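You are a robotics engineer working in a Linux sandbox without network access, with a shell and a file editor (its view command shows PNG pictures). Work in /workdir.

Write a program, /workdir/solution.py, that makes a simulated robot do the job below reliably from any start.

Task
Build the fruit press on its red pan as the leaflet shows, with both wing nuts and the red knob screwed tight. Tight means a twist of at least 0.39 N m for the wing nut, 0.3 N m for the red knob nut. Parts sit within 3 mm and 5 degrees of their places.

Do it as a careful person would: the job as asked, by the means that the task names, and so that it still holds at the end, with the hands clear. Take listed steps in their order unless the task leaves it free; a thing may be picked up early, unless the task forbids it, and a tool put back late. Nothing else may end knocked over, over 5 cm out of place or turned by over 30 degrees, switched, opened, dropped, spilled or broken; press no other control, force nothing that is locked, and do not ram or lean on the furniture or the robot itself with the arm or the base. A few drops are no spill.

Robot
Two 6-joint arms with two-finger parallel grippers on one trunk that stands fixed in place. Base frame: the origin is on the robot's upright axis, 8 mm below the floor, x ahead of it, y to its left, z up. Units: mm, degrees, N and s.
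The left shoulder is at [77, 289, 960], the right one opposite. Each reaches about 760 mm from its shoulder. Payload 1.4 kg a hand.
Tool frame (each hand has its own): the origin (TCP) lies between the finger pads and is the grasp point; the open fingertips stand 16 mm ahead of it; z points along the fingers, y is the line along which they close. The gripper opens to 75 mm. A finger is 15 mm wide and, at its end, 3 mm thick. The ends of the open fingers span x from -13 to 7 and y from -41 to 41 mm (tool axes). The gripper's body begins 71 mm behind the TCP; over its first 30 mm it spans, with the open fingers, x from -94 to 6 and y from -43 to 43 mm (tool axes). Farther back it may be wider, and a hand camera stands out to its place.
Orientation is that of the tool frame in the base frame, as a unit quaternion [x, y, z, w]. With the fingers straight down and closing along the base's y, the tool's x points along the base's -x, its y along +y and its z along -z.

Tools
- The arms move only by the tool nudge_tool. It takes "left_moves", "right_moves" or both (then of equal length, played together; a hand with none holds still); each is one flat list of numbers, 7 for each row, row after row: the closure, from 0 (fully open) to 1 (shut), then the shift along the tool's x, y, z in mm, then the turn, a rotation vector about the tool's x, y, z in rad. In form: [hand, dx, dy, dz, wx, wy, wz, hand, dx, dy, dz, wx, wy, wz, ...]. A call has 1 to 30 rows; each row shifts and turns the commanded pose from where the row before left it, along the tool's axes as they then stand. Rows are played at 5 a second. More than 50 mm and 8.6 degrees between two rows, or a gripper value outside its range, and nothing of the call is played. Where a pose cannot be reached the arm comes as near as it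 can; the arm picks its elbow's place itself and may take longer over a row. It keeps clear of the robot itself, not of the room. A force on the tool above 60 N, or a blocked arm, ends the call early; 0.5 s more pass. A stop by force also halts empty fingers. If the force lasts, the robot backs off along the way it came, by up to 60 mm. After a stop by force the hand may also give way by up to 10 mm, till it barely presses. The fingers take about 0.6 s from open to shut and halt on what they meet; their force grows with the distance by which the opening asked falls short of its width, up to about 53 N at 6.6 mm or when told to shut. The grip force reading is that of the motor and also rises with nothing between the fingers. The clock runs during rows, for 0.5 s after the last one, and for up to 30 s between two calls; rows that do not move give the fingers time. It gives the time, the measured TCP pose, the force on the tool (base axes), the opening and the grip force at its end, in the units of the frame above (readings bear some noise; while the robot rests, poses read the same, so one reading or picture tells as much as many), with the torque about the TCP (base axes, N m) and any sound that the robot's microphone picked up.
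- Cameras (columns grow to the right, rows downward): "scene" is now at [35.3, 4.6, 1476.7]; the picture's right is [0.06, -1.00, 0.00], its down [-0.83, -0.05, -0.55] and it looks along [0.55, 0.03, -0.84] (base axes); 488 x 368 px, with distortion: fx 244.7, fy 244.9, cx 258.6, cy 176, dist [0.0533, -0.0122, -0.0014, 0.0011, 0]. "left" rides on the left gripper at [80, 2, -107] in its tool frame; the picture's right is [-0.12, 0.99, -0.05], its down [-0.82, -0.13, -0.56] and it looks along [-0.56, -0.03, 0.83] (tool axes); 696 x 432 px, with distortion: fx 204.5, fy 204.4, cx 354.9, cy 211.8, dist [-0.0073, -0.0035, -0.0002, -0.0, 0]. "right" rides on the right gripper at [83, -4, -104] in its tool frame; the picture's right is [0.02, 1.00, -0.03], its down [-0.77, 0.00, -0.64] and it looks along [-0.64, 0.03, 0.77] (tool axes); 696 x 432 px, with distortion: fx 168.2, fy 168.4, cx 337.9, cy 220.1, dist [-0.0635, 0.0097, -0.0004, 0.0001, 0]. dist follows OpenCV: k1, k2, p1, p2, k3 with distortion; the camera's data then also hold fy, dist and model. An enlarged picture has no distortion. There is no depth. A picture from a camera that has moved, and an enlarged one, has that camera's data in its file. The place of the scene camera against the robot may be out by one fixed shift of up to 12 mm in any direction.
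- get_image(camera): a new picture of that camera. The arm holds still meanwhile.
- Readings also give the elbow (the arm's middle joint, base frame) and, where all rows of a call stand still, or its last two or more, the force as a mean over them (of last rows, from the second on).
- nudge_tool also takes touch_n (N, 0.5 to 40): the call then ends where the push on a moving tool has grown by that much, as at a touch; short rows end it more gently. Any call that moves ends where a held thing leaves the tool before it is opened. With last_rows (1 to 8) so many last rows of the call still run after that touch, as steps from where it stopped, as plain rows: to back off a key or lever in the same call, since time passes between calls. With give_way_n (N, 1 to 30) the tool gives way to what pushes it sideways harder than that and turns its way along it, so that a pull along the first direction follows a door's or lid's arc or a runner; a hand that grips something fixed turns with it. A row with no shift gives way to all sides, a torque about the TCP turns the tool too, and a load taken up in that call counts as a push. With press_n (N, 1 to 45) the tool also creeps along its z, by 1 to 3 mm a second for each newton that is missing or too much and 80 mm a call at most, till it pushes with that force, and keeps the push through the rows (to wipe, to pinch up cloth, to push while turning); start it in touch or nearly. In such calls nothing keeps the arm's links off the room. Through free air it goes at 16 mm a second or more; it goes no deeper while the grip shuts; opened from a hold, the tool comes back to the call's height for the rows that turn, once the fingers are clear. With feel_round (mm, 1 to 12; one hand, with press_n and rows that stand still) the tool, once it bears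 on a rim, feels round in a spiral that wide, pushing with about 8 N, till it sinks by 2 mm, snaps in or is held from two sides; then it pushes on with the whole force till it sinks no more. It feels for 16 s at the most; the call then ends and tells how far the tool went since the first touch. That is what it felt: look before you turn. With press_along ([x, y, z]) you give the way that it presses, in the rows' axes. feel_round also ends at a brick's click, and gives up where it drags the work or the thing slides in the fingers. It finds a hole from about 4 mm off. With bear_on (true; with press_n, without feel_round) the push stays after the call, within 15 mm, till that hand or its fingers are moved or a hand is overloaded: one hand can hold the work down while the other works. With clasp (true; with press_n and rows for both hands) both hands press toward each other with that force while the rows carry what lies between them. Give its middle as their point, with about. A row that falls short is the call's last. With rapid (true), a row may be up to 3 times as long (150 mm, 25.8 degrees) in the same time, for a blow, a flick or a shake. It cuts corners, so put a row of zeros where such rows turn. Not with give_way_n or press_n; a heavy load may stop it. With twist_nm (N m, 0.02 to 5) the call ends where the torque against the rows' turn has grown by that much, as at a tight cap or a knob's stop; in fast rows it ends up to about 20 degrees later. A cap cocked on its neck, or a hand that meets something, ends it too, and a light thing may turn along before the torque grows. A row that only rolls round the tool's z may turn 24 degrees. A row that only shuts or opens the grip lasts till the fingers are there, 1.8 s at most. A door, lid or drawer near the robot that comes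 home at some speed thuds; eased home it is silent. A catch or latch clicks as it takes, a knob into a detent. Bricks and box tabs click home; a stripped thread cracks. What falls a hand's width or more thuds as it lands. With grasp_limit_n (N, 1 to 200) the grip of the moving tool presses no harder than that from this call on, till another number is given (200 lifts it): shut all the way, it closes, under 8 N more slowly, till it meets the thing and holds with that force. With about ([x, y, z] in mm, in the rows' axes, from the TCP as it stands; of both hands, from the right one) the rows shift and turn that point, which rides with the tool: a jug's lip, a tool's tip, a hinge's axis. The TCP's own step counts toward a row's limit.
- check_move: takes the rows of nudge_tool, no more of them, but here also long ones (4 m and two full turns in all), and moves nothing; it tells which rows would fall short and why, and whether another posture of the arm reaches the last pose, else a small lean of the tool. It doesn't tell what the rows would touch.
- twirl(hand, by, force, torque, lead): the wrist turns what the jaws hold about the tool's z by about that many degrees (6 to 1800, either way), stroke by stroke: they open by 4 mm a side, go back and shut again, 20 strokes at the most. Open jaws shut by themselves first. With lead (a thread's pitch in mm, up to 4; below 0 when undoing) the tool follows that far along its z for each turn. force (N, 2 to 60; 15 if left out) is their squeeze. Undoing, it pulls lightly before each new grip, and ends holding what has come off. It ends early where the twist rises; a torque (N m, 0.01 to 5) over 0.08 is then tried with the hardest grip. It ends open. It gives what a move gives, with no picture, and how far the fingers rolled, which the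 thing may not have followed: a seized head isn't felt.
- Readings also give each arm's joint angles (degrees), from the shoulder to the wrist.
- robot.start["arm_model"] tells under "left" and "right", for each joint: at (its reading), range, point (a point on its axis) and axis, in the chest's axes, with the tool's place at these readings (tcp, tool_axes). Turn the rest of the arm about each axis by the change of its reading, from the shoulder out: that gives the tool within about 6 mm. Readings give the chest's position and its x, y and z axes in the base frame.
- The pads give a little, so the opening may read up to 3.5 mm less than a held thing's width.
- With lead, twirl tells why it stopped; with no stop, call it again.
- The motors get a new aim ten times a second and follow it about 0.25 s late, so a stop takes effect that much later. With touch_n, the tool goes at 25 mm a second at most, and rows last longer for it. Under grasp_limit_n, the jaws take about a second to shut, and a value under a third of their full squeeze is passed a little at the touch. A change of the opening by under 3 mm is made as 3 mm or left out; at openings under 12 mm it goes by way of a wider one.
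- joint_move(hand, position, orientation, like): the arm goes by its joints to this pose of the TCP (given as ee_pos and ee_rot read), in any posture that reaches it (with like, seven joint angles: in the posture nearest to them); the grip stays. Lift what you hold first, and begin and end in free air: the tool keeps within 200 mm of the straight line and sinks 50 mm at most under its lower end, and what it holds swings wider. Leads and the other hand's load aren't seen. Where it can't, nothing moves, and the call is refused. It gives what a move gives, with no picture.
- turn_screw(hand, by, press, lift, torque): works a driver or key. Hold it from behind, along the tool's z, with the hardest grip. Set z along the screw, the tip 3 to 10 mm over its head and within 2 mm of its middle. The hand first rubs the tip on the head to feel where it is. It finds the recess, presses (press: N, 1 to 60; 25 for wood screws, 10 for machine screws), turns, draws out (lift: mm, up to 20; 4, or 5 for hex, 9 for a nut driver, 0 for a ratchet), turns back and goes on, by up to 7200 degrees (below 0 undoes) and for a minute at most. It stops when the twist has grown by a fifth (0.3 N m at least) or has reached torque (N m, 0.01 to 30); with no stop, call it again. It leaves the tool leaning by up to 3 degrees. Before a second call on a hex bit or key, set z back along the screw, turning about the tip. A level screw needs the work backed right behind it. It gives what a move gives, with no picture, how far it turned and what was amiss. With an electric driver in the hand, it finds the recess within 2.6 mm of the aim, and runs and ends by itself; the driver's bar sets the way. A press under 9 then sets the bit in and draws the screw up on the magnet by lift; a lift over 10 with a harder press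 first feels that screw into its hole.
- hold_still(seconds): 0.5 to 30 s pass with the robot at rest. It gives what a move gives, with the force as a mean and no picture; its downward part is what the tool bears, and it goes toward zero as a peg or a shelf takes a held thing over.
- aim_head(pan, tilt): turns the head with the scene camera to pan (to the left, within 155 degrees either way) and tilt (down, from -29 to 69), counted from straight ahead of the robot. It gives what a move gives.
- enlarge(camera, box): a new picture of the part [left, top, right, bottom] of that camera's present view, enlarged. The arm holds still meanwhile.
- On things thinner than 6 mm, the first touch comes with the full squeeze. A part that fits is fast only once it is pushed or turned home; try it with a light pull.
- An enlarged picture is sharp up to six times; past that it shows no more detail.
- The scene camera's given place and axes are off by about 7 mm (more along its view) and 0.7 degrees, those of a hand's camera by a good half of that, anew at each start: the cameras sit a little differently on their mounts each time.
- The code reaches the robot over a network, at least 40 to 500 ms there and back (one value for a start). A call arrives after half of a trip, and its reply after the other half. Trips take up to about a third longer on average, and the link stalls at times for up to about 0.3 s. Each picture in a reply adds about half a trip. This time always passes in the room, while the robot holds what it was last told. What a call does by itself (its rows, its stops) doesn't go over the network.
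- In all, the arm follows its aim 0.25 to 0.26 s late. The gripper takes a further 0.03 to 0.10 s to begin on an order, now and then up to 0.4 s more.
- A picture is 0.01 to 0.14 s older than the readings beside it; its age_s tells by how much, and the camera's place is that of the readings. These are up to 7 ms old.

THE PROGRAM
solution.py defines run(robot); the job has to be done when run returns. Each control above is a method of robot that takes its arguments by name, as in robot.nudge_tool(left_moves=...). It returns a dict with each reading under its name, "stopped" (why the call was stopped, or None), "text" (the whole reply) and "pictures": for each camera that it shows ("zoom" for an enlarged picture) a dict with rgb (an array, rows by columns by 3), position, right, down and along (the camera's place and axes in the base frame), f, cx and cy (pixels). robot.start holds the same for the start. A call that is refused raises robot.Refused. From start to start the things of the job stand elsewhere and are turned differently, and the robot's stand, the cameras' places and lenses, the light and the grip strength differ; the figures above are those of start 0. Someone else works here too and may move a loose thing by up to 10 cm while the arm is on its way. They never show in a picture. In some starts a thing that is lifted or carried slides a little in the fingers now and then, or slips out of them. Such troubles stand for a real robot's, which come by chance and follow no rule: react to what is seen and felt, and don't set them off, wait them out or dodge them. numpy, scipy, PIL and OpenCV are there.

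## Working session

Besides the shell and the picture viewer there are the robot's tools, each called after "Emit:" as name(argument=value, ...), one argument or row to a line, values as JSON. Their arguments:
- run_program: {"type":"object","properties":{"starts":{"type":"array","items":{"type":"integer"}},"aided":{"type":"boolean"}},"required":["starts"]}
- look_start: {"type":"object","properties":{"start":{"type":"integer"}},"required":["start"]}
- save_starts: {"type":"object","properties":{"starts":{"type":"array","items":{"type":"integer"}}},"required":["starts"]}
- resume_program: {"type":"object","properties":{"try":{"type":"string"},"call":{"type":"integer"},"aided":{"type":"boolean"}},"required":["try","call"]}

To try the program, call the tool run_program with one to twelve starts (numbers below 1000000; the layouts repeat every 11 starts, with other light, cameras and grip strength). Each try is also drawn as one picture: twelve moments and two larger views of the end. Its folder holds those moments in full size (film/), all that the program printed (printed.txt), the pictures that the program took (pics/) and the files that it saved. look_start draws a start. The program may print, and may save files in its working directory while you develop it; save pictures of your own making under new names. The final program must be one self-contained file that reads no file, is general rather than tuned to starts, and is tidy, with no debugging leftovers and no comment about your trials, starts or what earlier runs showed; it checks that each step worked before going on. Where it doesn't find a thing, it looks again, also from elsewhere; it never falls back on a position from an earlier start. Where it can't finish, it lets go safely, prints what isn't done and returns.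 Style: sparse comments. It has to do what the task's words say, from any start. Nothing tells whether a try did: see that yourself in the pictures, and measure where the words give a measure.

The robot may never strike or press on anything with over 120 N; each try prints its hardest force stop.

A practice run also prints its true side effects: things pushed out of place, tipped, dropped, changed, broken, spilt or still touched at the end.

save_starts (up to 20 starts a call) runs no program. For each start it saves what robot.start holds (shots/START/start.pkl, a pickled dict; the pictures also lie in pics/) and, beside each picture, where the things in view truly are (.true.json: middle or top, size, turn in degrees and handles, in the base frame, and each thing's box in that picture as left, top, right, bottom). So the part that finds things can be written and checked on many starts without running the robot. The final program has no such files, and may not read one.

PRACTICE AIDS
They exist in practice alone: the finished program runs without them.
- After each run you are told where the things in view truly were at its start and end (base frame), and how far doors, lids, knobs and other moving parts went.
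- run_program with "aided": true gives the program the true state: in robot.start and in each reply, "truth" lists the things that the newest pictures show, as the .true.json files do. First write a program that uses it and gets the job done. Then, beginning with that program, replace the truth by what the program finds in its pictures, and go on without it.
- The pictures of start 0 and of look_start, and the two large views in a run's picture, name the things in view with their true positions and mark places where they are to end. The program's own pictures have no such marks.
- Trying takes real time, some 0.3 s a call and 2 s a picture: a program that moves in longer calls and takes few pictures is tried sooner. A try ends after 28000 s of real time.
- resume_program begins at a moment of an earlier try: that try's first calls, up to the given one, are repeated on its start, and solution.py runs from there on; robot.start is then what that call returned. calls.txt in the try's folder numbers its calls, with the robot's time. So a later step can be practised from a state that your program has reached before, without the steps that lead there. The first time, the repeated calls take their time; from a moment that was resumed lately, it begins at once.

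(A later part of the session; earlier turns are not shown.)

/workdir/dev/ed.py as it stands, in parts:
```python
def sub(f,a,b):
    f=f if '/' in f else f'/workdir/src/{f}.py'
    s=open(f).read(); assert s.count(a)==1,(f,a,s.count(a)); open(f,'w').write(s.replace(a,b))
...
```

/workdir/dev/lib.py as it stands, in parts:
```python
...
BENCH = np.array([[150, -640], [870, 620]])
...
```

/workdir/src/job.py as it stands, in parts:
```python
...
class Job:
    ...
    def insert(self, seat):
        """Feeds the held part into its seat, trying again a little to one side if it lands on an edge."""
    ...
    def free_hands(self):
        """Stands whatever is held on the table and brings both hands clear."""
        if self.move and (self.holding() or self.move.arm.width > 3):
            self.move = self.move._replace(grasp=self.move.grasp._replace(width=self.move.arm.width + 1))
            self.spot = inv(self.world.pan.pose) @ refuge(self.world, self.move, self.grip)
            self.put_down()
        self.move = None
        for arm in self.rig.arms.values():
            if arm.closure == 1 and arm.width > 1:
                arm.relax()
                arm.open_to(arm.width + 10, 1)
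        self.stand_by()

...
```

```bash
cd /workdir && cat src/main.py dev/hook.py tmp/t13.py tmp/t20.py; cat src/shapes.py
```

```text
def finish(job, planner, seat):
    """Fills a seat, and screws its part tight if it is a nut."""
    if all(thing.seat is not seat for thing in job.world.things):
        job.fill(planner, seat)
    if seat.kind in TIGHT:
        Screwing(job, next(thing for thing in job.world.things if thing.seat is seat)).run()


def run(robot):
    job, undone = Job(robot), [seat.kind for group in seats(1) for seat in group]
    try:
        job.persist(job.survey)
        for group in seats(job.world.size):
            planner = Planner(job.rig, job.world, group[0].kind)
            for seat in planner.order(group):
                job.persist(lambda: finish(job, planner, seat))
                job.persist(job.straighten)
                undone.pop(0)
    except Trouble as trouble:
        print(f"The press is not finished, as {trouble}. Not done: {', '.join(undone)}.")
    if job.world.things:
        with contextlib.suppress(Trouble):
            job.persist(job.free_hands)
import pickle, time, traceback, os
np.set_printoptions(precision=1, suppress=True, linewidth=220)
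LOG = open('log.txt', 'w', buffering=1); T0 = time.time()
class Spy:
    def __init__(s, robot, n=0): s._r, s.start, s.Refused, s.n, s.t, s.truth = robot, robot.start, robot.Refused, n, 0, None
    def __getattr__(s, name):
        def call(**k):
            r = getattr(s._r, name)(**k); s.n += 1; s.t = r.get('time_s', s.t); s.last = r
            if r.get('truth'): s.truth = r['truth']
            extra = [l for l in r['text'].split('\n') if not l.startswith(('time_s', 'left_', 'right_', 'chest', 'head pan', 'left joints', 'right joints', 'truth', 'stops so far'))]
            if name not in ('enlarge', 'get_image') and (r.get('stopped') or extra): log('  !!', name, r.get('stopped'), str(extra)[:300])
            return r
        return call
SPY = None
def log(*a): print(f'{SPY.n:4d} {SPY.t:5.0f} {time.time()-T0:5.0f}', *a, file=LOG)
def pg(a, b):
    g = gap(a, b); return f'{g[:3]}{np.degrees(g[3:])}'
def after(cls, name, fn):
    old = getattr(cls, name)
    def new(s, *a, **k):
        r = old(s, *a, **k); fn(s, r, *a); return r
    setattr(cls, name, new)
def vd(v): return dict(jpg=cv2.imencode('.jpg', v.rgb, [1, 93])[1], f=v.f, centre=v.centre, pose=v.pose)
def state(job):
    w, rig = job.world, job.rig; m = job.move
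    return dict(n=SPY.n, scene=rig.scene, lens=rig.lens, arms={h: {k: v for k, v in a.__dict__.items() if k not in ('rig', 'palm')} for h, a in rig.arms.items()},
        world={k: getattr(w, k) for k in ('size', 'table', 'clutter', 'flats', 'plinth', 'clearings', 'letdowns')}, homes=[t.home for t in w.things], last=job.last and job.last[0] in w.things and (w.things.index(job.last[0]), job.last[1]), things=[(t.kind, t.pose, t.seat and tuple(t.seat)) for t in w.things], grip=job.grip, spot=job.spot, bench=job.eyes.bench,
        move=m and mv(w, m))
def mv(w, m): return (m.cost, m.arm.hand, w.things.index(m.thing), tuple(m.grasp), *m[4:])
def save(job, tag=''):
    pickle.dump(state(job) | dict(backdrop=getattr(job, 'packed', None)), open(f'state{SPY.n}.pkl', 'wb')); log('STATE', SPY.n, tag)
def restore(robot, S):
    job = Job.__new__(Job); rig = job.rig = Rig.__new__(Rig); w = job.world = World(); rig.robot, rig.scene, rig.lens, rig.arms, rig.reply = robot, S['scene'], S['lens'], {}, None
    for h, d in S['arms'].items():
        a = rig.arms[h] = Arm.__new__(Arm); a.berth = 0; a.adrift = False; a.__dict__.update(d); a.rig = rig; a.palm = palm_shape(a.mount[:3, 3])
    w.__dict__.update(S['world']); w.resize(w.size)
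    for k, p, s in S['things']:
        t = Thing(k, w.shapes[k], p); w.things.append(t)
        t.seat = s and min((x for g in seats(w.size) for x in g if x.kind == k), key=lambda x: norm(x.place[:3, 3] - s[1][:3, 3]))
    m = S['move']; job.move = m and Move(m[0], rig.arms[m[1]], w.things[m[2]], Grasp(*m[3]), *m[4:]); job.grip = S['grip']; job.spot = S.get('spot'); job.eyes = Eyes(rig, w)
    m = S.get('last'); job.last = None if not m else (w.things[m[0]], m[1]) if len(m) == 2 else (w.things[m[2]], m[4])
    job.eyes.bench = S.get('bench', job.eyes.bench)
    if S.get('backdrop') is not None: w.backdrop = tones(cv2.imdecode(S['backdrop'][0], 1)), cv2.imdecode(S['backdrop'][1], 0) > 0
    job.packed = S.get('backdrop')
    for t, h in zip(w.things, S.get('homes', [])): t.home = h
    return job
JOB = None; VIEWS = []
def keep(tag, thing, fit):
    if os.path.exists(f'look{SPY.n}_{tag}.pkl'): return
    pickle.dump(dict(views=[vd(v) for v in VIEWS], state=state(JOB), thing=JOB.world.things.index(thing), fit=tuple(fit), truth=SPY.truth), open(f'look{SPY.n}_{tag}.pkl', 'wb'))
def qual(fit): return f'q{fit.quality:.2f} s{fit.seen:.1f}'
def _look(s, r, *a): VIEWS[:] = r
after(Eyes, 'look', _look)
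after(Eyes, 'survey', lambda s, r: log('survey size %.3f' % s.world.size, len(s.world.things)))
after(World, 'remember', lambda s, r, v: setattr(JOB, 'packed', (cv2.imencode('.jpg', v.rgb, [1, 97])[1], cv2.imencode('.png', np.uint8(s.backdrop[1]))[1])))
after(Job, 'survey', lambda s, r: save(s, 'surveyed'))
after(Job, 'fill', lambda s, r, *a: save(s))
after(Screwing, 'run', lambda s, r, *a: save(s.job))
after(Job, 'recover', lambda s, r: save(s, 'recovered'))
def before(cls, name, fn):
    old = getattr(cls, name)
    def new(s, *a, **k):
        fn(s, *a); return old(s, *a, **k)
    setattr(cls, name, new)
_astray = Eyes.astray; QUIET = []
def astray(s, things, arm):
    QUIET[:] = [0]; r = _astray(s, things, arm); q = QUIET[1:]; QUIET.clear()
    log('    WATCH', arm.miss(), arm.force, ' '.join(f'{f.quality:.2f}/{f.seen:.1f}' for f in sorted(q, key=lambda f: f.quality)[:5]))
    if r: keep('watch', r[0], Fit(r[0].pose, 0, 0, 1))
    return r
Eyes.astray = astray
def _trouble(s, msg):
    Exception.__init__(s, msg); log('TROUBLE', msg, [a.width for a in JOB.rig.arms.values()], [f.name for f in traceback.extract_stack()[-8:-1] if f.name != 'new']); print(SPY.n, msg[:70])
    global WOES; WOES += 1
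    if WOES > MOST_WOES: raise RuntimeError('too many troubles')
WOES, MOST_WOES, SEEKING = 0, 11, [0]
Trouble.__init__ = _trouble
before(Job, 'recover', lambda s: save(s, 'to recover'))
def _seek(s, spots, views):
    if spots: log('  SEEK', np.array(spots)); pickle.dump(dict(views=[vd(v) for v in views], state=state(s), thing=0, fit=(None,) * 4, truth=SPY.truth), open(f'look{SPY.n}_seek.pkl', 'wb'))
before(Job, 'seek', _seek)
_find = World.find
def find(s, kinds, views, *a):
    n = len(s.things); t0 = time.process_time(); _find(s, kinds, views, *a); SEEKING[0] += time.process_time() - t0
    if SEEKING[0] > 900: raise RuntimeError('seeking too long')
    if a[1] < 0.45 and kinds not in ALIKE[:3] or len(a) > 3:
        for t in s.things[n:]:
            s.things.remove(t); log('  FOUND', t.kind, t.at, 'up %.2f' % t.pose[2, 2], 'least', a[1], qual(s.pin_down(t.kind, t.pose, views))); s.things.append(t)
World.find = find
after(Eyes, 'anchor', lambda s, r, v: log('    anchor', qual(r), pg(r.pose, s.world.pan.pose)))
after(World, 'move_press', lambda s, r, p: log('    PRESS MOVED', p[:3, 3], np.degrees(yaw_of(p)).round(1)))
after(Eyes, 'in_hand', lambda s, r, a, t, v, *k: (log('    in_hand', qual(r), pg(inv(a.tool()) @ r.pose, inv(a.tool()) @ t.pose)), keep('hand', t, r)))
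after(Eyes, 'standing', lambda s, r, t, *a: QUIET.append(r) if QUIET else (log('    standing', qual(r), pg(r.pose, t.pose)), keep('stand', t, r)))
after(Eyes, 'seated', lambda s, r, t, p, *a: (log('  SEATED', t.kind, qual(r), pg(inv(s.world.pan.pose) @ r.pose, p)), keep('seat', t, r)))
after(Eyes, 'askew', lambda s, r, st: (log('  ASKEW', [pg(inv(s.world.pan.pose @ t.seat.place) @ t.pose, np.eye(4)) + str(t.seat.place[:2, 3]) for t in r]), r and print(SPY.n, 'askew', len(r)), keep('lean', s.world.pan, Fit(s.world.pan.pose, 0, 0, 1))))
after(Planner, 'next_move', lambda s, r, *a: log('MOVE', r[0].thing.kind, r[0].thing.at, r[0].arm.hand, 'direct' if r[1] else 'STAGE', f'cost {r[0].cost:.1f} tilt {np.degrees(np.arcsin(-r[0].grasp.tool[2,0])):.0f} w {r[0].grasp.width:.1f} short {r[0].short:.1f}'))
after(Job, 'pick', lambda s, r, m: log('    gripped', m.arm.width, m.arm.miss(), m.arm.force))
after(Arm, 'open_to', lambda s, r, w, *a: w == 0 and log('    shut', s.width))
after(Job, 'aim', lambda s, r, *a: log('    aimed', s.move.arm.miss(), s.move.arm.force))
after(Job, 'sink', lambda s, r, h, *a: log(f'    sink {h:.1f}', s.move.arm.miss(), s.move.arm.force, s.move.arm.width))
_threaded = Job.threaded
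def threaded(s, h):
    old = s.check; seen = []
    def check(*a): old(*a); seen.append(s.move.thing.at - s.target()[:3, 3])
    s.check = check
    try: r = _threaded(s, h)
    finally: del s.check
    log('    THREADED', r, '%.1f' % norm((seen[0] - seen[1])[:2]), *seen); return r
Job.threaded = threaded
after(Arm, 'shake', lambda s, r, *a: log('    SHAKEN'))
def tr(name): return [(t['centre'], t.get('yaw')) for t in SPY.truth or [] if name in t['name']]
before(Screwing, 'bear_on', lambda s: log('  BEAR yaw %.0f' % np.degrees(yaw_of(s.thing.pose)), np.array(firm_sweep(s.costs, s.thing.kind, yaw_of(s.thing.pose))) * [1, 57.3, 57.3, 57.3]))
after(Screwing, '__init__', lambda s, r, *a: log('SCREW', s.thing.kind, s.arm.hand, np.degrees(free_sweep(s.costs, s.thing.kind)[1:])))
after(Job, 'descend', lambda s, r, a, *k: log('    descended', pg(a.goal, a.tool()), a.force))
after(Screwing, 'bear_on', lambda s, r: log('  BORE %.2f held' % r, s.holder.width, pg(s.holder.goal, s.holder.tool()), s.holder.force))
after(Screwing, 'swing', lambda s, r, *a: log(f'    swing {np.degrees(s.azimuth):.0f}', pg(s.arm.goal, s.arm.tool()), s.arm.force, f'tw {s.twist():.2f} w', s.arm.width, 'G', SPY.last[s.arm.hand + '_gripper_force'], 'H', gap(s.holder.goal, s.holder.tool())[[0, 1, 5]] * [1, 1, 57.3]))
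after(Screwing, 'follow', lambda s, r, *a: log('  STROKE F', pg(inv(s.world.pan.pose) @ s.thing.pose, s.thing.seat.place)))
after(Screwing, 'look', lambda s, r: log('    pan', tr('pan')))
def begin(robot, resume=None):
    global SPY, JOB
    import glob
    S = resume and pickle.load(open(resume, 'rb'))
    if not S and robot.start['time_s'] > 1:
        Q = {h: fused_joints(h, robot.start) for h in SIDE}
        A = [pickle.load(open(p, 'rb')) for p in sorted(glob.glob('/workdir/runs/*/state*.pkl'), reverse=True)]
        D = [max(np.abs(a['q'] - Q[h]).max() for h, a in S['arms'].items()) for S in A]; S = A[np.argmin(D)]
        print('state', S['n'], min(D)); assert min(D) < 0.01
    SPY = Spy(robot, S['n'] if S else 0)
    JOB = restore(SPY, S) if S else Job(SPY)
    return JOB
def run(robot):
    job=begin(robot); w=job.world
    try:
        if not w.things: job.persist(job.survey)
        else:
            if job.last or job.move: job.recover()
            job.stand_by(); job.persist(job.straighten)
        for group in seats(w.size):
            kind=group[0].kind; P=Planner(job.rig,w,kind); todo=[]
            for s in group:
                own=[t for t in w.of(kind) if t.seat and np.allclose(t.seat.place,s.place)]
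                if not own: todo.append(s)
                elif kind in TIGHT and gap(own[0].pose,w.pan.pose@s.place)[2]>1.5: own[0].seat=s; job.persist(lambda: finish(job,P,s))
            for seat in P.order(todo): job.persist(lambda: finish(job,P,seat)); job.persist(job.straighten)
            if 'extra' in globals(): extra(job,kind)
        import resource; print('ALL DONE',SPY.n,SPY.t,resource.getrusage(0).ru_maxrss//1024,'MB',round(time.process_time()),round(time.time()-T0))
        job.free_hands()
    except Exception as e:
        log(traceback.format_exc()); print('FAILED',repr(e)); save(job)
    if w.things:
        V=job.eyes.look(apply(w.pan.pose,w.press().corners)); keep('end',w.pan,Fit(w.pan.pose,0,0,1))
def run(robot):
    job=begin(robot); w=job.world
    job.stand_by()
    L,R=job.rig.arms.values(); h=w.of('handle')[0]
    P=Planner(job.rig,w,'handle'); seat=seats(w.size)[8][0]
    m,d=P.next_move([h],seat); a=m.arm; tool=raised(m.source@m.grasp.approach,60)
    def go(tag):
        job.travel(a.other,a.other.true_pose(mirrored(a.other,PARK)),False)
        job.travel(a,tool); print(tag,a.hand,pg(a.goal,a.tool()),'other',a.other.tool()[:3,3]); job.stand_by(); print('  back',pg(a.goal,a.tool()),a.adrift)
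    go('plain')
    a.aim=a.aim@pose([4,0,2],rot([0,0.01,0.025])); a.adrift=True
    a.open_to(75); print('off',pg(a.goal,a.tool())); job.withdraw(a); go('after')
    a.agree(); go('again')
    job.travel(a,a.true_pose(mirrored(a,PARK)),False); print(pg(a.goal,a.tool()),a.tool()[:3,3],a.force); job.stand_by()


ROD, ROD_TOP, PAN_FLOOR, TRAY = 88.55, 164.0, 17.0, 5.2


def pan_shape():
    def rim(inset, z):
        arc = polygon(51.4 - inset, z, 24)[:7] + [64.9, 27.6, 0]
        return np.vstack([arc, arc[::-1] * [-1, 1, 1], arc * [-1, -1, 1], arc[::-1] * [1, -1, 1]])

    shape = Shape(4)
    shape.solid(rim(4, -PAN_FLOOR), rim(2.1, -8.3), rim(0, 0))
    shape.loops(rim(0, 9.6), rim(2.1, -8.3))
    edges = [rim(0, 0), rim(0, 9.6), rim(4.3, 9.6), rim(7, 0)]
    corners = [0, 3, 6, 7, 10, 13, 14, 17, 20, 21, 24, 27]
    for a, b in zip(corners, np.roll(corners, 1)):
        shape.solid(*[edge[[a, b]] for edge in edges])
    for spout in (0, np.pi):
        shape.solid(*[turned(oblong(-13, 13, 77, 99, z), spout) for z in (-7, 8)])
    for x in (-ROD, ROD):
        shape.round([x, 0, 0], [x, 0, ROD_TOP], 4.6)
        for radius, z in (4.6, 0), (4.6, 146), (3.7, ROD_TOP):
            shape.circle(radius, z, (x, 0))
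    return shape


def add_eyes(shape, radius, height, neck, root):
    for side in (-1, 1):
        shape.post(radius, 0, height, (side * ROD, 0), 5.2)
        low, high = [oblong(side * root, side * (ROD - np.sqrt(radius ** 2 - neck ** 2)), -neck, neck, z) for z in (0, height)]
        shape.solid(low, high)
        shape.lines([*low[::2], *high[::2]], [*low[1::2], *high[1::2]])


def band_shape(inner, outer, eye_height, pockets):
    shape = Shape()
    edges = [octagon(apothem, z) for apothem in (inner, outer) for z in (0, 16.3)]
    shape.loops(*edges)
    shape.lines([*edges[0], *edges[2]], [*edges[1], *edges[3]])
    for k in range(8):
        shape.solid(*[edge[[k - 1, k]] for edge in edges])
        if pockets:
            shape.loops(turned(oblong(46, 58.4, -16.5, 16.5, 16.3), k * np.pi / 4))
    add_eyes(shape, 11.1, eye_height, 6.3, outer)
    return shape


def stave_shape():
    shape = Shape()
    low, high = [oblong(-15.8, 15.8, -5.5, 5.5, z) for z in (2.7, 90.4)]
    foot, top = [oblong(-14, 14, -3.8, 3.8, z) for z in (0, 93.1)]
    shape.solid(foot, low, high, top)
    shape.loops(low, high, top)
    shape.lines(low, high)
    return shape


def turned_shape(step, *posts, bore=0):
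    shape = Shape(step)
    for post in posts:
        shape.post(*post, bore=bore)
    return shape


def beam_shape():
    shape = turned_shape(3, (15.7, 0, 21.5), (11.1, 64.4, 68.3))
    add_eyes(shape, 12, 14, 9.8, 12.3)
    shape.round([0, 0, 21.5], [0, 0, 64.4], 7.2)
    shape.prism(square(5.6, 68.3), square(5.25, 81))
    shape.round([0, 0, 81], [0, 0, 92], 3.5)
    shape.circle(2.9, 92)
    return shape


def nut_shape():
    shape = turned_shape(1.5, (9.4, 0, 12.1), bore=4.9)
    wing = np.array([[9, 0, 3.2], [19.2, 0, 10.2], [21, 0, 22], [13, 0, 22], [9, 0, 12.4]])
    for angle in (0, np.pi):
        shape.prism(turned(wing - [0, 2.05, 0], angle), turned(wing + [0, 2.05, 0], angle))
    return shape


def handle_shape():
    shape = Shape(2)
    shape.prism(square(11.9, 0), square(11.9, 12.4))
    shape.loops(square(6.6, 12.4))
    for way in polygon(1, 0, 4):
        shape.round(11.9 * way + 7.2 * UP, 37 * way + 7.2 * UP, 4.1)
        shape.post(7.25, 3.6, 11, 43.8 * way[:2])
        shape.solid(polygon(7.25, 11, 12, 43.8 * way), polygon(3.7, 14.6, 12, 43.8 * way))
        shape.circle(3.7, 14.6, 43.8 * way[:2])
    return shape


SHAPES = {
    "pan": pan_shape(),
    "ring": band_shape(43.4, 61, 10.3, True),
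    "hoop": band_shape(59.2, 61.9, 16, False),
    "stave": stave_shape(),
    "long sleeve": turned_shape(2, (8.75, 0, 60.4), bore=5.15),
    "short sleeve": turned_shape(2, (8.75, 0, 41.5), bore=5.15),
    "plate": turned_shape(3, (42.1, 0, 13.2), (18.5, 15, 18.7), (10.2, 19, 122.6)),
    "beam": beam_shape(),
    "nut": nut_shape(),
    "handle": handle_shape(),
    "knob": turned_shape(1.5, (8, 0, 7), (15, 7, 18.2)),
}
SYMMETRY = {"pan": 2, "ring": 2, "hoop": 2, "stave": 2, "beam": 2, "nut": 2, "handle": 4}
TIPPED = {"stave": [(90, 0), (90, 90)], "long sleeve": [(90, 0)], "short sleeve": [(90, 0)], "plate": [(106, 0)],
          "beam": [(95, 0)], "nut": [(109, 0), (90, 0)], "knob": [(45, 0), (90, 0)]}
REVERSIBLE = ("stave", "long sleeve", "short sleeve")


def finger_shape():
    """The finger on the tool's +y side with the jaws shut."""
    shape = Shape()
    cuts = [np.array([[back, inner, z], [5.5, inner, z], [5.5, front, z], [max(back, -12), front, z], [back, rear, z]])
            for z, back, inner, front, rear in [(15.5, -7, 0, 3, 3), (0, -20.5, 0, 5, 4), (-12, -31, 0, 9, 5),
                                                (-35, -54, 1, 20, 8), (-46, -72, 2, 27, 12), (-52, -98, 2, 30, 20),
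                                                (-70, -98, 2, 30, 20)]]
    for a, b in zip(cuts, cuts[1:]):
        shape.solid(a, b)
    return shape


def palm_shape(camera):
    shape = Shape(7)
    shape.solid(oblong(-95, 6, -44, 44, -56), oblong(-95, 6, -44, 44, -90))
    shape.solid(oblong(-95, -70, -17, 17, -90), oblong(-95, -70, -17, 17, -112))
    shape.round([-44, 0, -90], [-44, 0, -180], 30)
    x, y, z = camera
    shape.solid(*[oblong(x - 14, x + 18, y - 14, y + 14, z + dz) for dz in (4, -30)])
    shape.solid(*[oblong(-20, x, min(y, 0) - 12, max(y, 0) + 12, z + dz) for dz in (-10, -24)])
    return shape


FINGER = finger_shape()
LINK = Shape()
LINK.solid(polygon(23, -30, 8), polygon(37, 0, 8), polygon(23, 30, 8))
MIRROR = np.diag([1.0, -1, 1, 1])


def jaws(tool, width):
    return [(FINGER, tool @ side @ pose([0, width / 2, 0])) for side in (np.eye(4), MIRROR)]
```

```bash
cd /workdir && cat src/arm.py; cat tmp/n67c.py; grep -n "BENCH" src/*.py
```

```text
class Trouble(Exception):
    """A step didn't work."""


PLAY = np.radians(0.09)
DRAG = np.radians([0.21, 0.25, 0.13, 0.13, 0.24, 0.25])
STIFFNESS = np.array([75, 75, 75, 10, 10, 10])
CREEP = np.radians(0.05)
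RUN_UP = np.radians([0.2, 0, 0, 0, 0.4, 0.4])
JOINT_LOW = np.radians([-140, -60, 28, -85, -80, -115])
JOINT_HIGH = np.radians([140, 110, 168, 85, 80, 115])
STAND_FRONT, STAND_TOP = 167.0, 862.0


def sag(hand, q):
    """How far the links hang beyond the motors' readings."""
    tool, points, axes = chain(hand, q)
    masses = [(1, 1.5, (points[1] + points[2]) / 2), (2, 1.0, (points[2] + points[3]) / 2),
              (3, 0.45, points[3]), (4, 0.4, points[4]), (5, 1.0, points[4] + 60 * tool[:3, 2])]
    torque = np.zeros(6)
    for last, mass, at in masses:
        lever = at - points[:last + 1]
        torque[:last + 1] += 0.00981 * mass * (axes[:last + 1, 1] * lever[:, 0] - axes[:last + 1, 0] * lever[:, 1])
    angles = torque * [0, 0.035, 0, 0.29, 0.6, 0]
    angles[4] += 0.1 * np.tanh(torque[4] / 0.05)
    return np.radians(angles)


def fused_joints(hand, reply):
    """Joint angles from the rounded joint and pose readings together."""
    q = read_joints(hand, reply)
    tool, points, axes = chain(hand, q)
    jacobian = np.vstack([np.cross(axes, tool[:3, 3] - points).T, axes.T, np.eye(6)])
    weight = 1 / np.r_[[0.12] * 3, [0.0007] * 3, [0.0006] * 6]
    miss = np.r_[gap(read_pose(hand, reply), tool), np.zeros(6)]
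    return q + np.linalg.lstsq(jacobian * weight[:, None], miss * weight, rcond=None)[0]


def camera_pose(picture):
    u, _, v = np.linalg.svd(np.column_stack([picture["right"], picture["down"], picture["along"]]))
    return pose(picture["position"], u @ v)


def eased(count):
    """Fractions of a path that start and end slowly."""
    speed = np.minimum(1, np.minimum(np.arange(1, count + 1), np.arange(count, 0, -1)) / 2.5)
    return np.cumsum(speed) / speed.sum()


class Arm:
    """One arm: what it is told, what it reads, and the calibrated model of where it truly is."""

    def __init__(self, rig, hand):
        self.rig, self.hand = rig, hand
        start = rig.robot.start
        self.q = self.wish = fused_joints(hand, start)
        self.aim = self.goal = fk(hand, self.q)
        self.offset, self.base = np.zeros(6), np.eye(4)
        self.mount = inv(self.aim) @ camera_pose(start["pictures"][hand])
        self.palm = palm_shape(self.mount[:3, 3])
        self.bias, self.way = np.zeros(6), np.zeros(6)
        self.slack, self.berth, self.closure, self.width = 0.0, 0.0, 0.0, start[hand + "_width"]
        self.force, self.torque, self.adrift = np.zeros(3), np.zeros(3), False

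    @property
    def other(self):
        return next(arm for arm in self.rig.arms.values() if arm is not self)

    def true_joints(self, q, slack=0.0):
        return q + self.offset + sag(self.hand, q + self.offset) + [slack, 0, 0, 0, 0, 0]

    def true_pose(self, q, slack=0.0):
        return self.base @ fk(self.hand, self.true_joints(q, slack))

    def tool(self):
        return self.true_pose(self.q, self.slack)

    def posture(self, tool):
        return ik(self.hand, inv(self.base) @ tool)

    def joints_for(self, tool):
        q = self.posture(tool)[0]
        return q - self.offset - sag(self.hand, q)

    def margin(self, tool):
        """Degrees left to the nearest joint limit or to full stretch; negative when out of reach."""
        q = self.posture(tool)[0] - self.offset
        return np.degrees(np.minimum(q - JOINT_LOW, JOINT_HIGH - q).min(axis=-1))

    def skin(self, opening):
        """Points all over the hand."""
        return np.vstack([self.palm.skin] + [apply(at, shape.skin) for shape, at in jaws(np.eye(4), opening)])

    def way_out(self, q, opening, berth):
        """The least shift that takes the hand as far from the robot's stand as the robot demands, and berth more."""
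        tool = fk(self.hand, q)
        if tool[0, 3] > 350:
            return np.zeros(3)
        x, y, z = (apply(tool, self.skin(opening)) - [berth, 0, berth]).T
        inside = (x < STAND_FRONT) & (np.abs(y) < 440) & (z > STAND_TOP - 81 - 2 * berth) & (z < STAND_TOP)
        out, up = STAND_FRONT - x[inside].min(initial=STAND_FRONT), STAND_TOP - z[inside].min(initial=STAND_TOP)
        return np.array([out, 0, 0]) if out < up else up * UP

    def spared(self, q):
        """The nearest motor angles that keep the hand off the robot's stand."""
        shift = self.way_out(q, self.width, self.berth)
        return ik(self.hand, pose(shift) @ fk(self.hand, q))[0] if shift.any() else q

    def links(self, tool):
        """Points along the middle of the upper arm, the forearm and the wrist."""
        _, points, axes = chain(self.hand, self.posture(tool)[0])
        shoulder, elbow, bend, wrist = np.moveaxis(points[..., 1:5, :], -2, 0)
        ends = [(shoulder, elbow), (elbow, bend), (bend, wrist), (wrist - 60 * axes[..., 4, :], wrist + 60 * axes[..., 4, :])]
        return apply(self.base, np.concatenate([np.linspace(a, b, 8, axis=-2) for a, b in ends], axis=-2)[..., 3:, :])

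    def balls(self, tool):
        """Middles and radii of balls that enclose the arm and its hand."""
        hand = np.array([[0, 0, 0, 35], [-20, 0, -30, 45], [-15, 0, -70, 52], [-70, 0, -70, 52], [-44, 0, -120, 40],
                         [35, 0, -120, 25], [*self.mount[:3, 3] - 12 * UP, 30]])
        links = self.links(tool)
        middles = hand[:, :3] @ np.swapaxes(tool[..., :3, :3], -1, -2) + tool[..., None, :3, 3]
        return np.concatenate([links, middles], axis=-2), np.r_[[65] * links.shape[-2], hand[:, 3]]

    def room(self, tools, balls):
        """For each tool pose, how far the arm would be from the other arm's balls."""
        middles, radii = self.balls(tools)
        apart = (cdist(middles.reshape(-1, 3), balls[0]) - balls[1]).min(axis=1)
        return (apart.reshape(middles.shape[:-1]) - radii).min(axis=-1)

    def blocks(self):
        """Shapes that stand for what the arm hides from a camera."""
        tool, (_, points, axes) = self.tool(), chain(self.hand, self.true_joints(self.q))
        shoulder, elbow, bend, wrist = points[1:5]
        root = bend + rot((BEND - np.pi / 2) * axes[2]) @ (elbow - bend)
        middles = np.vstack([np.linspace(shoulder, elbow, 7), np.linspace(root, bend, 7), wrist, (bend + wrist) / 2])
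        return jaws(tool, self.width) + [(self.palm, tool)] + [(LINK, pose(p)) for p in apply(self.base, middles)]

    def note(self, reply, passed=()):
        q = fused_joints(self.hand, reply)
        last = self.q[0]
        for angle in [a for a in passed if abs(a - q[0]) > 6 * PLAY] + [q[0]]:
            self.slack = float(np.clip(self.slack - (angle - last), -PLAY, PLAY))
            last = angle
        self.q = q
        self.width = reply[self.hand + "_width"]
        self.force = np.array(reply[self.hand + "_ft_force"])
        self.torque = np.array(reply[self.hand + "_ft_torque"])

    def trim(self):
        """Puts part of the joints' present lag down to their load, so that further rows make up for it."""
        lag = self.wish - self.q - [self.slack, 0, 0, 0, 0, 0]
        self.bias = self.bias + np.clip(lag * np.interp(np.abs(lag), [0.003, 0.015], [0.35, 0.9]), -0.04, 0.04)

    def unload(self):
        """Forgets what was put down to a load."""
        self.bias = self.bias.clip(-0.007, 0.007)

    def restart(self):
        """Goes on from the pose that is read, as the robot does after a stop, though not from quite the same."""
        self.aim, self.wish, self.goal = fk(self.hand, self.q), self.q, self.tool()
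        self.bias, self.way, self.adrift = np.zeros(6), np.zeros(6), True

    def agree(self):
        """Makes the robot go on from the very same pose."""
        robot, angles = self.rig.robot, self.rig.reply[self.hand + "_joint angles"]
        self.restart()
        with contextlib.suppress(robot.Refused):
            self.rig.note(robot.joint_move(hand=self.hand, position=self.aim[:3, 3].tolist(), like=angles,
                                           orientation=Rotation.from_matrix(self.aim[:3, :3]).as_quat().tolist()))
            self.adrift = False

    def run(self, joints, rest=1, opening=None, **options):
        """Sets the jaws, then plays motor joint angles, leading each joint by its friction; tells why it stopped, if it did."""
        robot, joints = self.rig.robot, list(joints) + [joints[-1]] * rest
        for first in range(0, len(joints), 29):
            rows, batch, before = [], joints[first:first + 29], (self.aim, self.wish, self.way, self.closure)
            if opening is not None and not first:
                self.closure = float(np.clip(1 - opening / 75, 0, 1))
                rows = [self.closure] + [0] * 6
            for q in [self.spared(q + self.bias) - self.bias for q in batch]:
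                self.way = np.where(np.abs(q - self.wish) > CREEP, np.sign(q - self.wish), self.way)
                step = inv(self.aim) @ fk(self.hand, self.spared(q + self.bias + DRAG * self.way))
                shift, turn = step[:3, 3].round(1), rotvec(step[:3, :3]).round(3)
                rows += [self.closure, *shift, *turn]
                self.aim, self.wish = self.aim @ pose(shift, rot(turn)), q
            try:
                reply = robot.nudge_tool(**{self.hand + "_moves": [float(x) for x in rows]}, **options)
            except robot.Refused as refusal:
                self.aim, self.wish, self.way, self.closure = before
                raise Trouble(f"a move was refused ({refusal})")
            self.rig.note(reply, self, [q[0] for q in batch])
            stopped = reply["stopped"] or ""
            if "out of reach" in reply["text"] or "leant on" in reply["text"] or "force" in stopped or "block" in stopped:
                self.berth += 2 * ("robot's body" in reply["text"])
                self.agree()
                raise Trouble("the arm fell short or touched something")
            if stopped:
                self.restart()
                return stopped
        return None

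    def rows(self, path, speed=38.0, turn=0.115):
        """Motor joint angles along path(0..1), within so many mm and rad a row."""
        marks = np.linspace(0, 1, 31)
        poses = fk(self.hand, np.array([path(s) for s in marks]))
        steps = np.array([gap(b, a) for a, b in zip(poses, poses[1:])])
        total = np.r_[0, np.cumsum(np.maximum(norm(steps[:, :3]) / speed, norm(steps[:, 3:]) / turn) + 1e-6)]
        count = int(np.ceil(total[-1] + min(1.8, total[-1] * 1.2) + 0.01))
        return [path(s) for s in np.interp(eased(count) * total[-1], total, marks)]

    def line(self, start, end, speed=38.0):
        step = gap(end, start)
        return self.rows(lambda s: self.joints_for(nudged(start, s * step)), speed)

    def through(self, stops):
        marks = np.linspace(0, 1, len(stops))
        return self.rows(lambda s: np.array([np.interp(s, marks, angles) for angles in np.transpose(stops)]))

    def swing(self, q, **options):
        """Straight in joint space to the given motor angles."""
        self.goal = self.true_pose(q)
        return self.run(self.through([self.wish, q]), **options)

    def glide(self, target, speed=20.0, **options):
        """In a straight line to a true tool pose."""
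        start, self.goal = self.true_pose(self.wish), target
        return self.run(self.line(start, target, speed), **options)

    def miss(self, points=None):
        """How far points that ride with the tool still are from these goals."""
        points = self.goal[:3, 3] if points is None else points
        return points - apply(self.tool() @ inv(self.goal), points)

    def settle(self, target, within=0.8, points=None):
        """Brings the tool down to a pose in free air, each joint always from the same side."""
        self.goal, q = target, self.joints_for(target)
        back = self.joints_for(raised(target, 8)) + RUN_UP - q
        for count in range(4):
            self.trim()
            stopped = self.run(self.through([self.wish, q + back]) + [q + back * s for s in (1, 0.6, 0.3, 0.1, 0)], 0)
            if stopped or (count and norm(self.miss()) > 10):
                self.unload()
                self.adrift = True
                raise Trouble("the hand met something")
            if norm(self.miss(points) * [1, 1, 0.3]).max() < within:
                break

    def lead(self, point, force, torque=(0, 0, 0)):
        """By how much the joints must be told to go on to exert a force at a point, and a torque."""
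        _, points, axes = chain(self.hand, self.true_joints(self.q))
        return ((np.cross(point - apply(self.base, points), force) / 1000 + torque) * axes).sum(axis=1) / STIFFNESS

    def shake(self, point, force):
        """Where the tool is held up above its goal, bears straight down on a point and rocks."""
        resting = self.joints_for(raised(self.goal, -self.miss(point)[2]))
        pushes = [0 * UP, -UP / 3, -2 * UP / 3, *np.tile(polygon(0.22, -1, 6), (2, 1)), -2 * UP / 3, -UP / 3]
        return self.run([resting + self.lead(point, force * push) for push in pushes] + [self.wish])

    def relax(self):
        """Stops pushing against whatever holds the tool."""
        self.glide(self.tool())

    def open_to(self, width, rest=0):
        return self.run([self.wish], rest, width)


class Rig:
    """The robot: both arms and the scene camera."""

    def __init__(self, robot):
        self.robot = robot
        self.arms = {hand: Arm(self, hand) for hand in SIDE}
        self.scene = camera_pose(robot.start["pictures"]["scene"])
        self.lens = {name: {k: v for k, v in picture.items() if k != "rgb"} | {"size": picture["rgb"].shape[1::-1]}
                     for name, picture in robot.start["pictures"].items()}
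        self.reply = robot.start

    def note(self, reply, mover=None, passed=()):
        self.reply = reply
        for arm in self.arms.values():
            arm.note(reply, passed if arm is mover else ())

    def camera(self, name):
        return self.scene if name == "scene" else self.arms[name].tool() @ self.arms[name].mount

    def rebase(self, change):
        self.scene = change @ self.scene
        for arm in self.arms.values():
            arm.base = change @ arm.base
            arm.goal = arm.true_pose(arm.wish)
exec(open('/workdir/tmp/n67.py').read().split("if __name__")[0])
def shift(a,T,op):
    a.width=op; q=a.joints_for(T); return gap(fk(a.hand,a.spared(q)),fk(a.hand,q))[:3]
for p in ['tmp/S67.pkl']+[min(__import__('glob').glob(f'/workdir/runs/{r}/state*.pkl'),key=lambda p:int(p.split('state')[1][:-4])) for r in ('043_start34','045_start45','046_start56','036_start23')]:
    if 'runs' in p and int(p.split('start')[1][:2])%11!=1: continue
    job,w=load(p.replace('/workdir/','')); P=Planner(job.rig,w,'nut'); G=P.order(seats(w.size)[7]); print(p,w.plinth[:3,3])
    for s in G:
        m,d=P.next_move([t for t in w.of('nut') if not t.seat],s); T=m.source@m.grasp.approach; hh,t=hold_of(w,m.grasp)
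        print('  ',m.thing.at,m.arm.hand,d,round(m.cost,1),'g %.1f'%m.grasp.cost,hh.width,hh.azimuth,hh.twist,t,'az %.0f'%np.degrees(np.arctan2(-T[0,1],T[1,1])),shift(m.arm,T,m.grasp.opening))
        pk=P.picks(Relief(w,m.thing,m.thing.pose),m.thing.pose)
        for c,h,k in sorted((r.cost[k]+g.cost,a.hand,k) for a,r in pk.items() for k,g in enumerate(P.grasps) if g.width<5)[:3]:
            a=job.rig.arms[h]; T=pk[a].part[k]@P.grasps[k].approach; hh,t=hold_of(w,P.grasps[k])
            print('        %.1f'%c,h,'g %.1f'%P.grasps[k].cost,hh.twist,t,'az %.0f'%np.degrees(np.arctan2(-T[0,1],T[1,1])),'margin %.0f'%a.margin(T),shift(a,T,P.grasps[k].opening))
        m.thing.seat=s; m.thing.pose=w.pan.pose@s.place
src/job.py:39:            world.find(kinds, views, BENCH, 0.4)
src/job.py:43:                world.find(kinds, views, BENCH, least, spare)
src/job.py:430:            area = (np.array(spot[:2]) + [[-210], [210]]).clip(*BENCH)
src/job.py:440:            world.find(kinds, views, BENCH, 0.3, 20, lying)
src/survey.py:6:BENCH = np.array([[150, -640], [870, 620]])
src/survey.py:217:        rough = likeliest(SHAPES["pan"], self.proposals("pan", [scene], BENCH, [5, 17, 35], 3), [scene],
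src/survey.py:287:        grid = np.moveaxis(np.mgrid[BENCH[0, 0]:BENCH[1, 0], BENCH[0, 1]:BENCH[1, 1]], 0, -1)
src/survey.py:292:        outline = cv2.convexHull(np.int32([thing.at[1::-1] - BENCH[0, ::-1] for thing in self.things]))
src/survey.py:294:        cv2.fillConvexPoly(among, cv2.convexHull(np.int32(self.pan.corners()[:, 1::-1] - BENCH[0, ::-1])), 0)
src/survey.py:297:        tray = green[tuple(np.int32(self.of("hoop")[0].at[:2] - BENCH[0]))]
```

```bash
cd /workdir && cat src/screw.py; diff <(sed -n '/^HOLDS/,/^}/p' tmp/sol_052.py) <(sed -n '/^HOLDS/,/^}/p' solution.py); ls runs | tail -20
```

```text
PITCH, MOST_TURNS = 1.25, 10
TIGHT = {"nut": 0.39, "knob": 0.3}
SNUG, SPARE = 0.15, 1.62


class Screwing:
    """One hand holds the pan while the other turns a nut down, stroke by stroke."""

    def __init__(self, job, thing):
        self.job, self.world, self.thing = job, job.world, thing
        self.holder, self.rim, self.costs = share_out(job.rig, job.world, thing)
        self.arm, self.tilt, self.azimuth = self.holder.other, 0.0, 0.0
        self.span, self.idle, self.peak = SPAN[thing.kind] * job.world.size, [0.0], 0.0

    def grasp(self):
        return turning_grasp(self.thing.kind, self.tilt, self.world.size)

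    def tool(self):
        height = (self.world.pan.pose @ self.thing.seat.place)[2, 3]
        return upright([*self.thing.at[:2], height], self.azimuth) @ self.grasp().tool

    def take_rim(self):
        """Puts the holding fingers astride the pan's rim, still open."""
        job, holder, rim = self.job, self.holder, self.world.pan.pose @ self.rim
        job.withdraw(self.arm)
        holder.open_to(RIM_GAPE)
        job.travel(holder, raised(rim, 25))
        job.descend(holder, rim, 25)

    def leave(self):
        """Takes both hands off the press."""
        job, arm, holder = self.job, self.arm, self.holder
        job.check(arm.glide(drawn_in(arm, raised(arm.goal, [35]))[0], 10))
        job.withdraw(arm)
        job.check(holder.glide(raised(holder.goal, 25), 10, opening=RIM_GAPE))
        job.withdraw(holder)

    def next_grip(self, sweep):
        """Where a stroke begins, and the width there; a wing nut is taken by its hub or, a quarter turn on, by its wing tips."""
        if self.thing.kind != "nut":
            return sweep.high, self.span
        quarters, rest = divmod(sweep.high + 0.08 - yaw_of(self.thing.pose), np.pi / 2)
        return sweep.high - max(rest - 0.08, 0), self.span if quarters % 2 else self.grasp().width

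    def look(self):
        fit = self.job.eyes.seated(self.thing, self.thing.seat.place, ("scene", self.arm.hand))
        if fit.quality > 0.3:
            self.thing.pose = upright(fit.pose[:3, 3], yaw_of(fit.pose))
        return fit.quality > 0.3

    def go_to(self, tilt, azimuth):
        """Brings the open fingers down around the nut."""
        self.tilt, self.azimuth = tilt, azimuth
        self.job.travel(self.arm, raised(self.tool(), 28))
        self.look()
        self.job.descend(self.arm, self.tool(), 22)

    def swing(self, azimuth, rest=1, **options):
        """Swings the hand round the nut."""
        arm, angle, axis = self.arm, azimuth - self.azimuth, pose(self.thing.at)
        self.azimuth = azimuth
        back = lambda s: axis @ upright([0, 0, 0], (s - 1) * angle) @ inv(axis) @ self.tool()
        stray = gap(arm.goal, back(0))
        arm.goal = self.tool()
        return arm.run(arm.rows(lambda s: arm.joints_for(nudged(back(s), (1 - s) * stray)), turn=0.128), rest, **options)

    def follow(self, start):
        """The shut jaws tell where the nut is and how far it has turned."""
        thing, tool = self.thing, self.arm.tool()
        across = unit(tool[:3, 1] * [1, 1, 0])
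        self.azimuth += wrap(np.arctan2(-across[0], across[1]) - self.azimuth)
        self.arm.goal, angle = tool, self.azimuth - start
        shift = 0.7 * (apply(tool, PAD) - thing.at) @ across * across + UP * PITCH * angle / (2 * np.pi)
        thing.pose = nudged(thing.pose, self.gripped() * np.r_[shift, 0, 0, angle])

    def gripped(self):
        return self.arm.width > 2

    def twist(self):
        arm = self.arm
        return arm.torque[2] + np.cross(arm.tool()[:3, 3] - self.thing.at, arm.force)[2] / 1000

    def tightness(self):
        return self.twist() - np.clip(np.median(self.idle), 0, 0.2)

    def let_go(self):
        felt = self.gripped()
        self.arm.open_to(self.span + GAPE, 1)
        if not self.look() and not felt:
            self.world.things.remove(self.thing)
            raise Trouble(f"the {self.thing.kind} is gone from its thread")

    def run_down(self):
        """Turns the nut until it begins to bind."""
        sweep = free_sweep(self.costs, self.thing.kind)
        self.go_to(sweep.tilt, self.next_grip(sweep)[0])
        for count in range(1, int(MOST_TURNS * 2 * np.pi / (sweep.high - sweep.low))):
            start, width = self.next_grip(sweep)
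            self.job.check(self.swing(start, opening=self.span + GAPE, twist_nm=0.35))
            self.arm.trim()
            stopped = self.swing(sweep.low, 2, opening=0, twist_nm=0.25)
            self.idle.append(self.twist())
            self.follow(start)
            if stopped or self.tightness() > SNUG:
                return self.let_go()
            if abs(self.arm.width + 0.5 - width) > 3.5 or count % 6 == 0:
                self.let_go()
        raise Trouble(f"the {self.thing.kind} doesn't come to its seat")

    def bear_on(self):
        """Holds the pan and turns the nut on by small steps; tells the greatest twist that it took."""
        if self.holder.closure < 1:
            self.holder.open_to(0, 1)
        if not 1.5 < self.holder.width < 9:
            raise Trouble("the fingers have missed the pan's rim")
        sweep, wanted = firm_sweep(self.costs, self.thing.kind, yaw_of(self.thing.pose)), TIGHT[self.thing.kind] * SPARE
        self.go_to(sweep.tilt, sweep.high)
        slipped, twist, most = self.arm.open_to(0, 2), 0.0, 0.0
        while self.gripped() and not slipped and most - 0.12 < twist < wanted and self.azimuth > sweep.low:
            self.peak = max(self.peak, self.tightness())
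            step = np.clip((wanted - self.peak) / 2, 0.05, 0.16 if self.arm.width < 36 else 0.05)
            slipped = self.swing(max(sweep.low, self.azimuth - step), 3)
            twist = self.tightness() * (self.arm.width > 14)
            most = max(most, twist)
        self.peak = most
        self.follow(sweep.high)
        self.swing(self.azimuth)
        wedged = self.tightness() > max(most / 2, 0.25)
        self.let_go()
        return SNUG if slipped or wedged else most

    def tighten(self):
        """Tells the twist at which the nut got tight, if it did; where the grip yields first, less to spare has to do."""
        most = 0.0
        for spare in np.linspace(SPARE, 1.05, 7):
            twist = self.bear_on()
            most = max(most, twist)
            if twist < SNUG:
                return None
            if most >= TIGHT[self.thing.kind] * spare:
                return most
        raise Trouble(f"the fingers slip on the {self.thing.kind}")

    def run(self):
        self.take_rim()
        self.arm.open_to(self.span + GAPE)
        for attempt in range(5):
            if attempt or self.world.proud(self.thing, self.thing.seat) > 1:
                self.run_down()
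            twist = self.tighten()
            if twist and self.world.proud(self.thing, self.thing.seat) < 3:
                print(f"The {self.thing.kind} is tight at {twist:.2f} N m.")
                return self.leave()
        raise Trouble(f"the {self.thing.kind} doesn't get tight")
10c10
<            [Hold(3, 18.8, 4 + twist / 8, 19 * way, twist=twist * way) for twist in (12, 24, 36) for way in (-1, 1)] +
---
>            [Hold(13.5, 4.1, 2.5 + abs(twist) / 16, 0, WING, twist, WING) for twist in range(-48, 49, 12)] +
046_start52
046_start53
046_start56
047_start57
047_start58
047_start59
047_start60
047_start61
047_start62
047_start63
049_start62
050_start62
051_start62
052_start64
052_start65
052_start66
052_start67
052_start68
052_start69
052_start73
```

```bash
cd /workdir && python3 - <<'E'
import sys; sys.path.insert(0,'dev')
from ed import *
sub('src/job.py',"area = (np.array(spot[:2]) + [[-210], [210]]).clip(*BENCH)","area = (np.array(spot[:2]) + [[-210], [210]]).clip(BENCH[0] - [25, 0], BENCH[1])")
sub('src/job.py',"self.move.arm.width > 3):","self.move.arm.width > 2.5):")
E
cat dev/ed.py; cat tmp/n67.py; python3 build.py; time python3 tmp/n67c.py
```

```text
def sub(f,a,b):
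    f=f if '/' in f else f'/workdir/src/{f}.py'
    s=open(f).read(); assert s.count(a)==1,(f,a,s.count(a)); open(f,'w').write(s.replace(a,b))
def cut(f,a,b,new):
    """replace from marker a up to (not including) marker b"""
    f=f if '/' in f else f'/workdir/src/{f}.py'
    s=open(f).read(); assert s.count(a)==1,(f,a,s.count(a)); i=s.index(a); j=s.index(b,i+1) if b else len(s); open(f,'w').write(s[:i]+new+s[j:])
import sys,os; sys.path.insert(0,'/workdir/dev'); os.chdir('/workdir/tmp'); os.environ['OPENBLAS_NUM_THREADS']='1'
exec(open('/workdir/dev/lib.py').read()+open('/workdir/dev/hook.py').read())
class R: start={}; Refused=Exception
SPY=Spy(R)
def load(p):
    global JOB
    job=JOB=restore(SPY,pickle.load(open('/workdir/'+p,'rb'))); w=job.world
    for g in seats(w.size)[:7]:
        for s,t in zip(g,w.of(g[0].kind)):
            if not t.seat: t.seat=s; t.pose=w.pan.pose@s.place
    return job,w
def hold_of(w,g):
    for h in HOLDS['nut']:
        for t in TILTS:
            if np.allclose(grasp_at(h,t,w.size).approach,g.approach) and np.allclose(grasp_at(h,t,w.size).tool,g.tool): return h,round(np.degrees(t),1)
if __name__=='__main__':
    job,w=load('tmp/S67.pkl'); P=Planner(job.rig,w,'nut'); G=P.order(seats(w.size)[7])
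    for s in G:
        m,d=P.next_move([t for t in w.of('nut') if not t.seat],s); T=m.source@m.grasp.approach
        print(m.thing.at,m.arm.hand,d,round(m.cost,1),hold_of(w,m.grasp),'z',T[:3,2].round(2).tolist(),'y',T[:3,1].round(2).tolist(),np.degrees(m.arm.posture(T)[0]))
        pk=P.picks(Relief(w,m.thing,m.thing.pose),m.thing.pose); pu=P.puts(Relief(w),w.pan.pose@s.place,s.entry,s.drop)
        L=sorted((r.cost[k]+g.cost,a.hand,k) for a,r in pk.items() for k,g in enumerate(P.grasps))[:14]
        for c,h,k in L:
            a=job.rig.arms[h]; T=pk[a].part[k]@P.grasps[k].approach; hh,t=hold_of(w,P.grasps[k])
            print('   %.1f'%c,h,'g %.1f'%P.grasps[k].cost,hh.width,hh.azimuth,hh.twist,t,'az %.0f'%np.degrees(np.arctan2(-T[0,1],T[1,1])),'margin %.0f'%a.margin(T),'put %.1f'%pu[a].cost[k])
        m.thing.seat=s; m.thing.pose=w.pan.pose@s.place
tmp/S67.pkl [149.4   0.3 854.6]
   [178.5 -57.  751.2] right False 4.1 g 4.1 4.1 0 24 -15.0 az -41 [0. 0. 0.]
        4.1 right g 4.1 24 -15.0 az -41 margin 32 [0. 0. 0.]
        4.2 right g 4.2 24 -22.5 az -41 margin 33 [0. 0. 0.]
        4.6 right g 3.5 12 -22.5 az -53 margin 26 [0. 0. 0.]
   [ 167.4 -233.8  750.4] right False 4.9 g 4.9 4.1 0 -36 -15.0 az 20 [0. 0. 0.]
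        4.9 right g 4.9 -36 -15.0 az 20 margin 28 [0. 0. 0.]
        5.0 right g 4.1 -24 -15.0 az 32 margin 29 [0. 0. 0.]
        5.1 left g 4.2 -24 -22.5 az 32 margin 16 [0. 0. 0.]
/workdir/runs/043_start34/state64.pkl [153.2  -0.1 860.4]
   [182.6 -55.  757.9] right True 8.8 g 4.4 42 78 0.0 -7.5 az 13 [0. 0. 0.]
        4.1 right g 4.1 24 -15.0 az -41 margin 32 [0. 0. 0.]
        4.2 right g 4.2 24 -22.5 az -41 margin 33 [0. 0. 0.]
        4.9 right g 4.9 36 -15.0 az -29 margin 37 [0. 0. 0.]
   [ 171.6 -231.7  756.7] right False 4.9 g 4.9 4.1 0 -36 -15.0 az 20 [0. 0. 0.]
        4.9 right g 4.9 -36 -15.0 az 20 margin 28 [0. 0. 0.]
        5.2 left g 4.2 -24 -22.5 az 32 margin 15 [0. 0. 0.]
        5.4 left g 4.1 -24 -15.0 az 32 margin 13 [0. 0. 0.]
/workdir/runs/045_start45/state64.pkl [152.2   0.1 855.6]
   [181.9 -54.9 753.1] left False 3.9 g 3.2 42 90 0.0 -22.5 az 25 [0. 0. 0.]
        4.1 right g 4.1 24 -15.0 az -41 margin 31 [0. 0. 0.]
        4.2 right g 4.2 24 -22.5 az -41 margin 32 [0. 0. 0.]
        4.9 right g 4.9 36 -15.0 az -29 margin 37 [0. 0. 0.]
   [ 171.2 -231.5  751.9] right False 4.9 g 4.9 4.1 0 -36 -15.0 az 20 [0. 0. 0.]
        4.9 right g 4.9 -36 -15.0 az 20 margin 28 [0. 0. 0.]
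        5.1 left g 4.2 -24 -22.5 az 32 margin 15 [0. 0. 0.]
        5.3 left g 4.1 -24 -15.0 az 32 margin 13 [0. 0. 0.]
/workdir/runs/046_start56/state64.pkl [156.   -0.6 856.1]
   [185.3 -60.8 752.8] left False 3.9 g 3.2 42 90 0.0 -22.5 az 25 [0. 0. 0.]
        4.1 right g 4.1 24 -15.0 az -41 margin 32 [0. 0. 0.]
        4.2 right g 4.2 24 -22.5 az -41 margin 33 [0. 0. 0.]
        4.9 right g 4.9 36 -15.0 az -29 margin 37 [0. 0. 0.]
   [ 174.  -237.6  752.7] left False 5.3 g 4.2 4.1 0 -24 -22.5 az 33 [0. 0. 0.]
        5.3 left g 4.2 -24 -22.5 az 33 margin 14 [0. 0. 0.]
        5.6 right g 4.9 -36 -15.0 az 21 margin 28 [0. 0. 0.]
        5.6 right g 5.6 -48 -15.0 az 9 margin 27 [0. 0. 0.]
/workdir/runs/036_start23/state64.pkl [151.9  -0.1 851.1]
   [181.3 -53.9 747.2] right True 9.5 g 4.4 42 78 0.0 -7.5 az 13 [0. 0. 0.]
        4.1 right g 4.1 24 -15.0 az -41 margin 31 [0. 0. 0.]
        4.2 right g 4.2 24 -22.5 az -41 margin 32 [0. 0. 0.]
        4.9 right g 4.9 36 -15.0 az -29 margin 37 [0. 0. 0.]
   [ 170.1 -231.   746.7] right False 4.9 g 4.9 4.1 0 -36 -15.0 az 19 [0. 0. 0.]
        4.9 right g 4.9 -36 -15.0 az 19 margin 28 [0. 0. 0.]
        5.0 left g 4.2 -24 -22.5 az 31 margin 16 [0. 0. 0.]
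        5.1 left g 4.1 -24 -15.0 az 31 margin 14 [0. 0. 0.]
real	1m12.760s
user	1m12.437s
sys	0m0.292s
```

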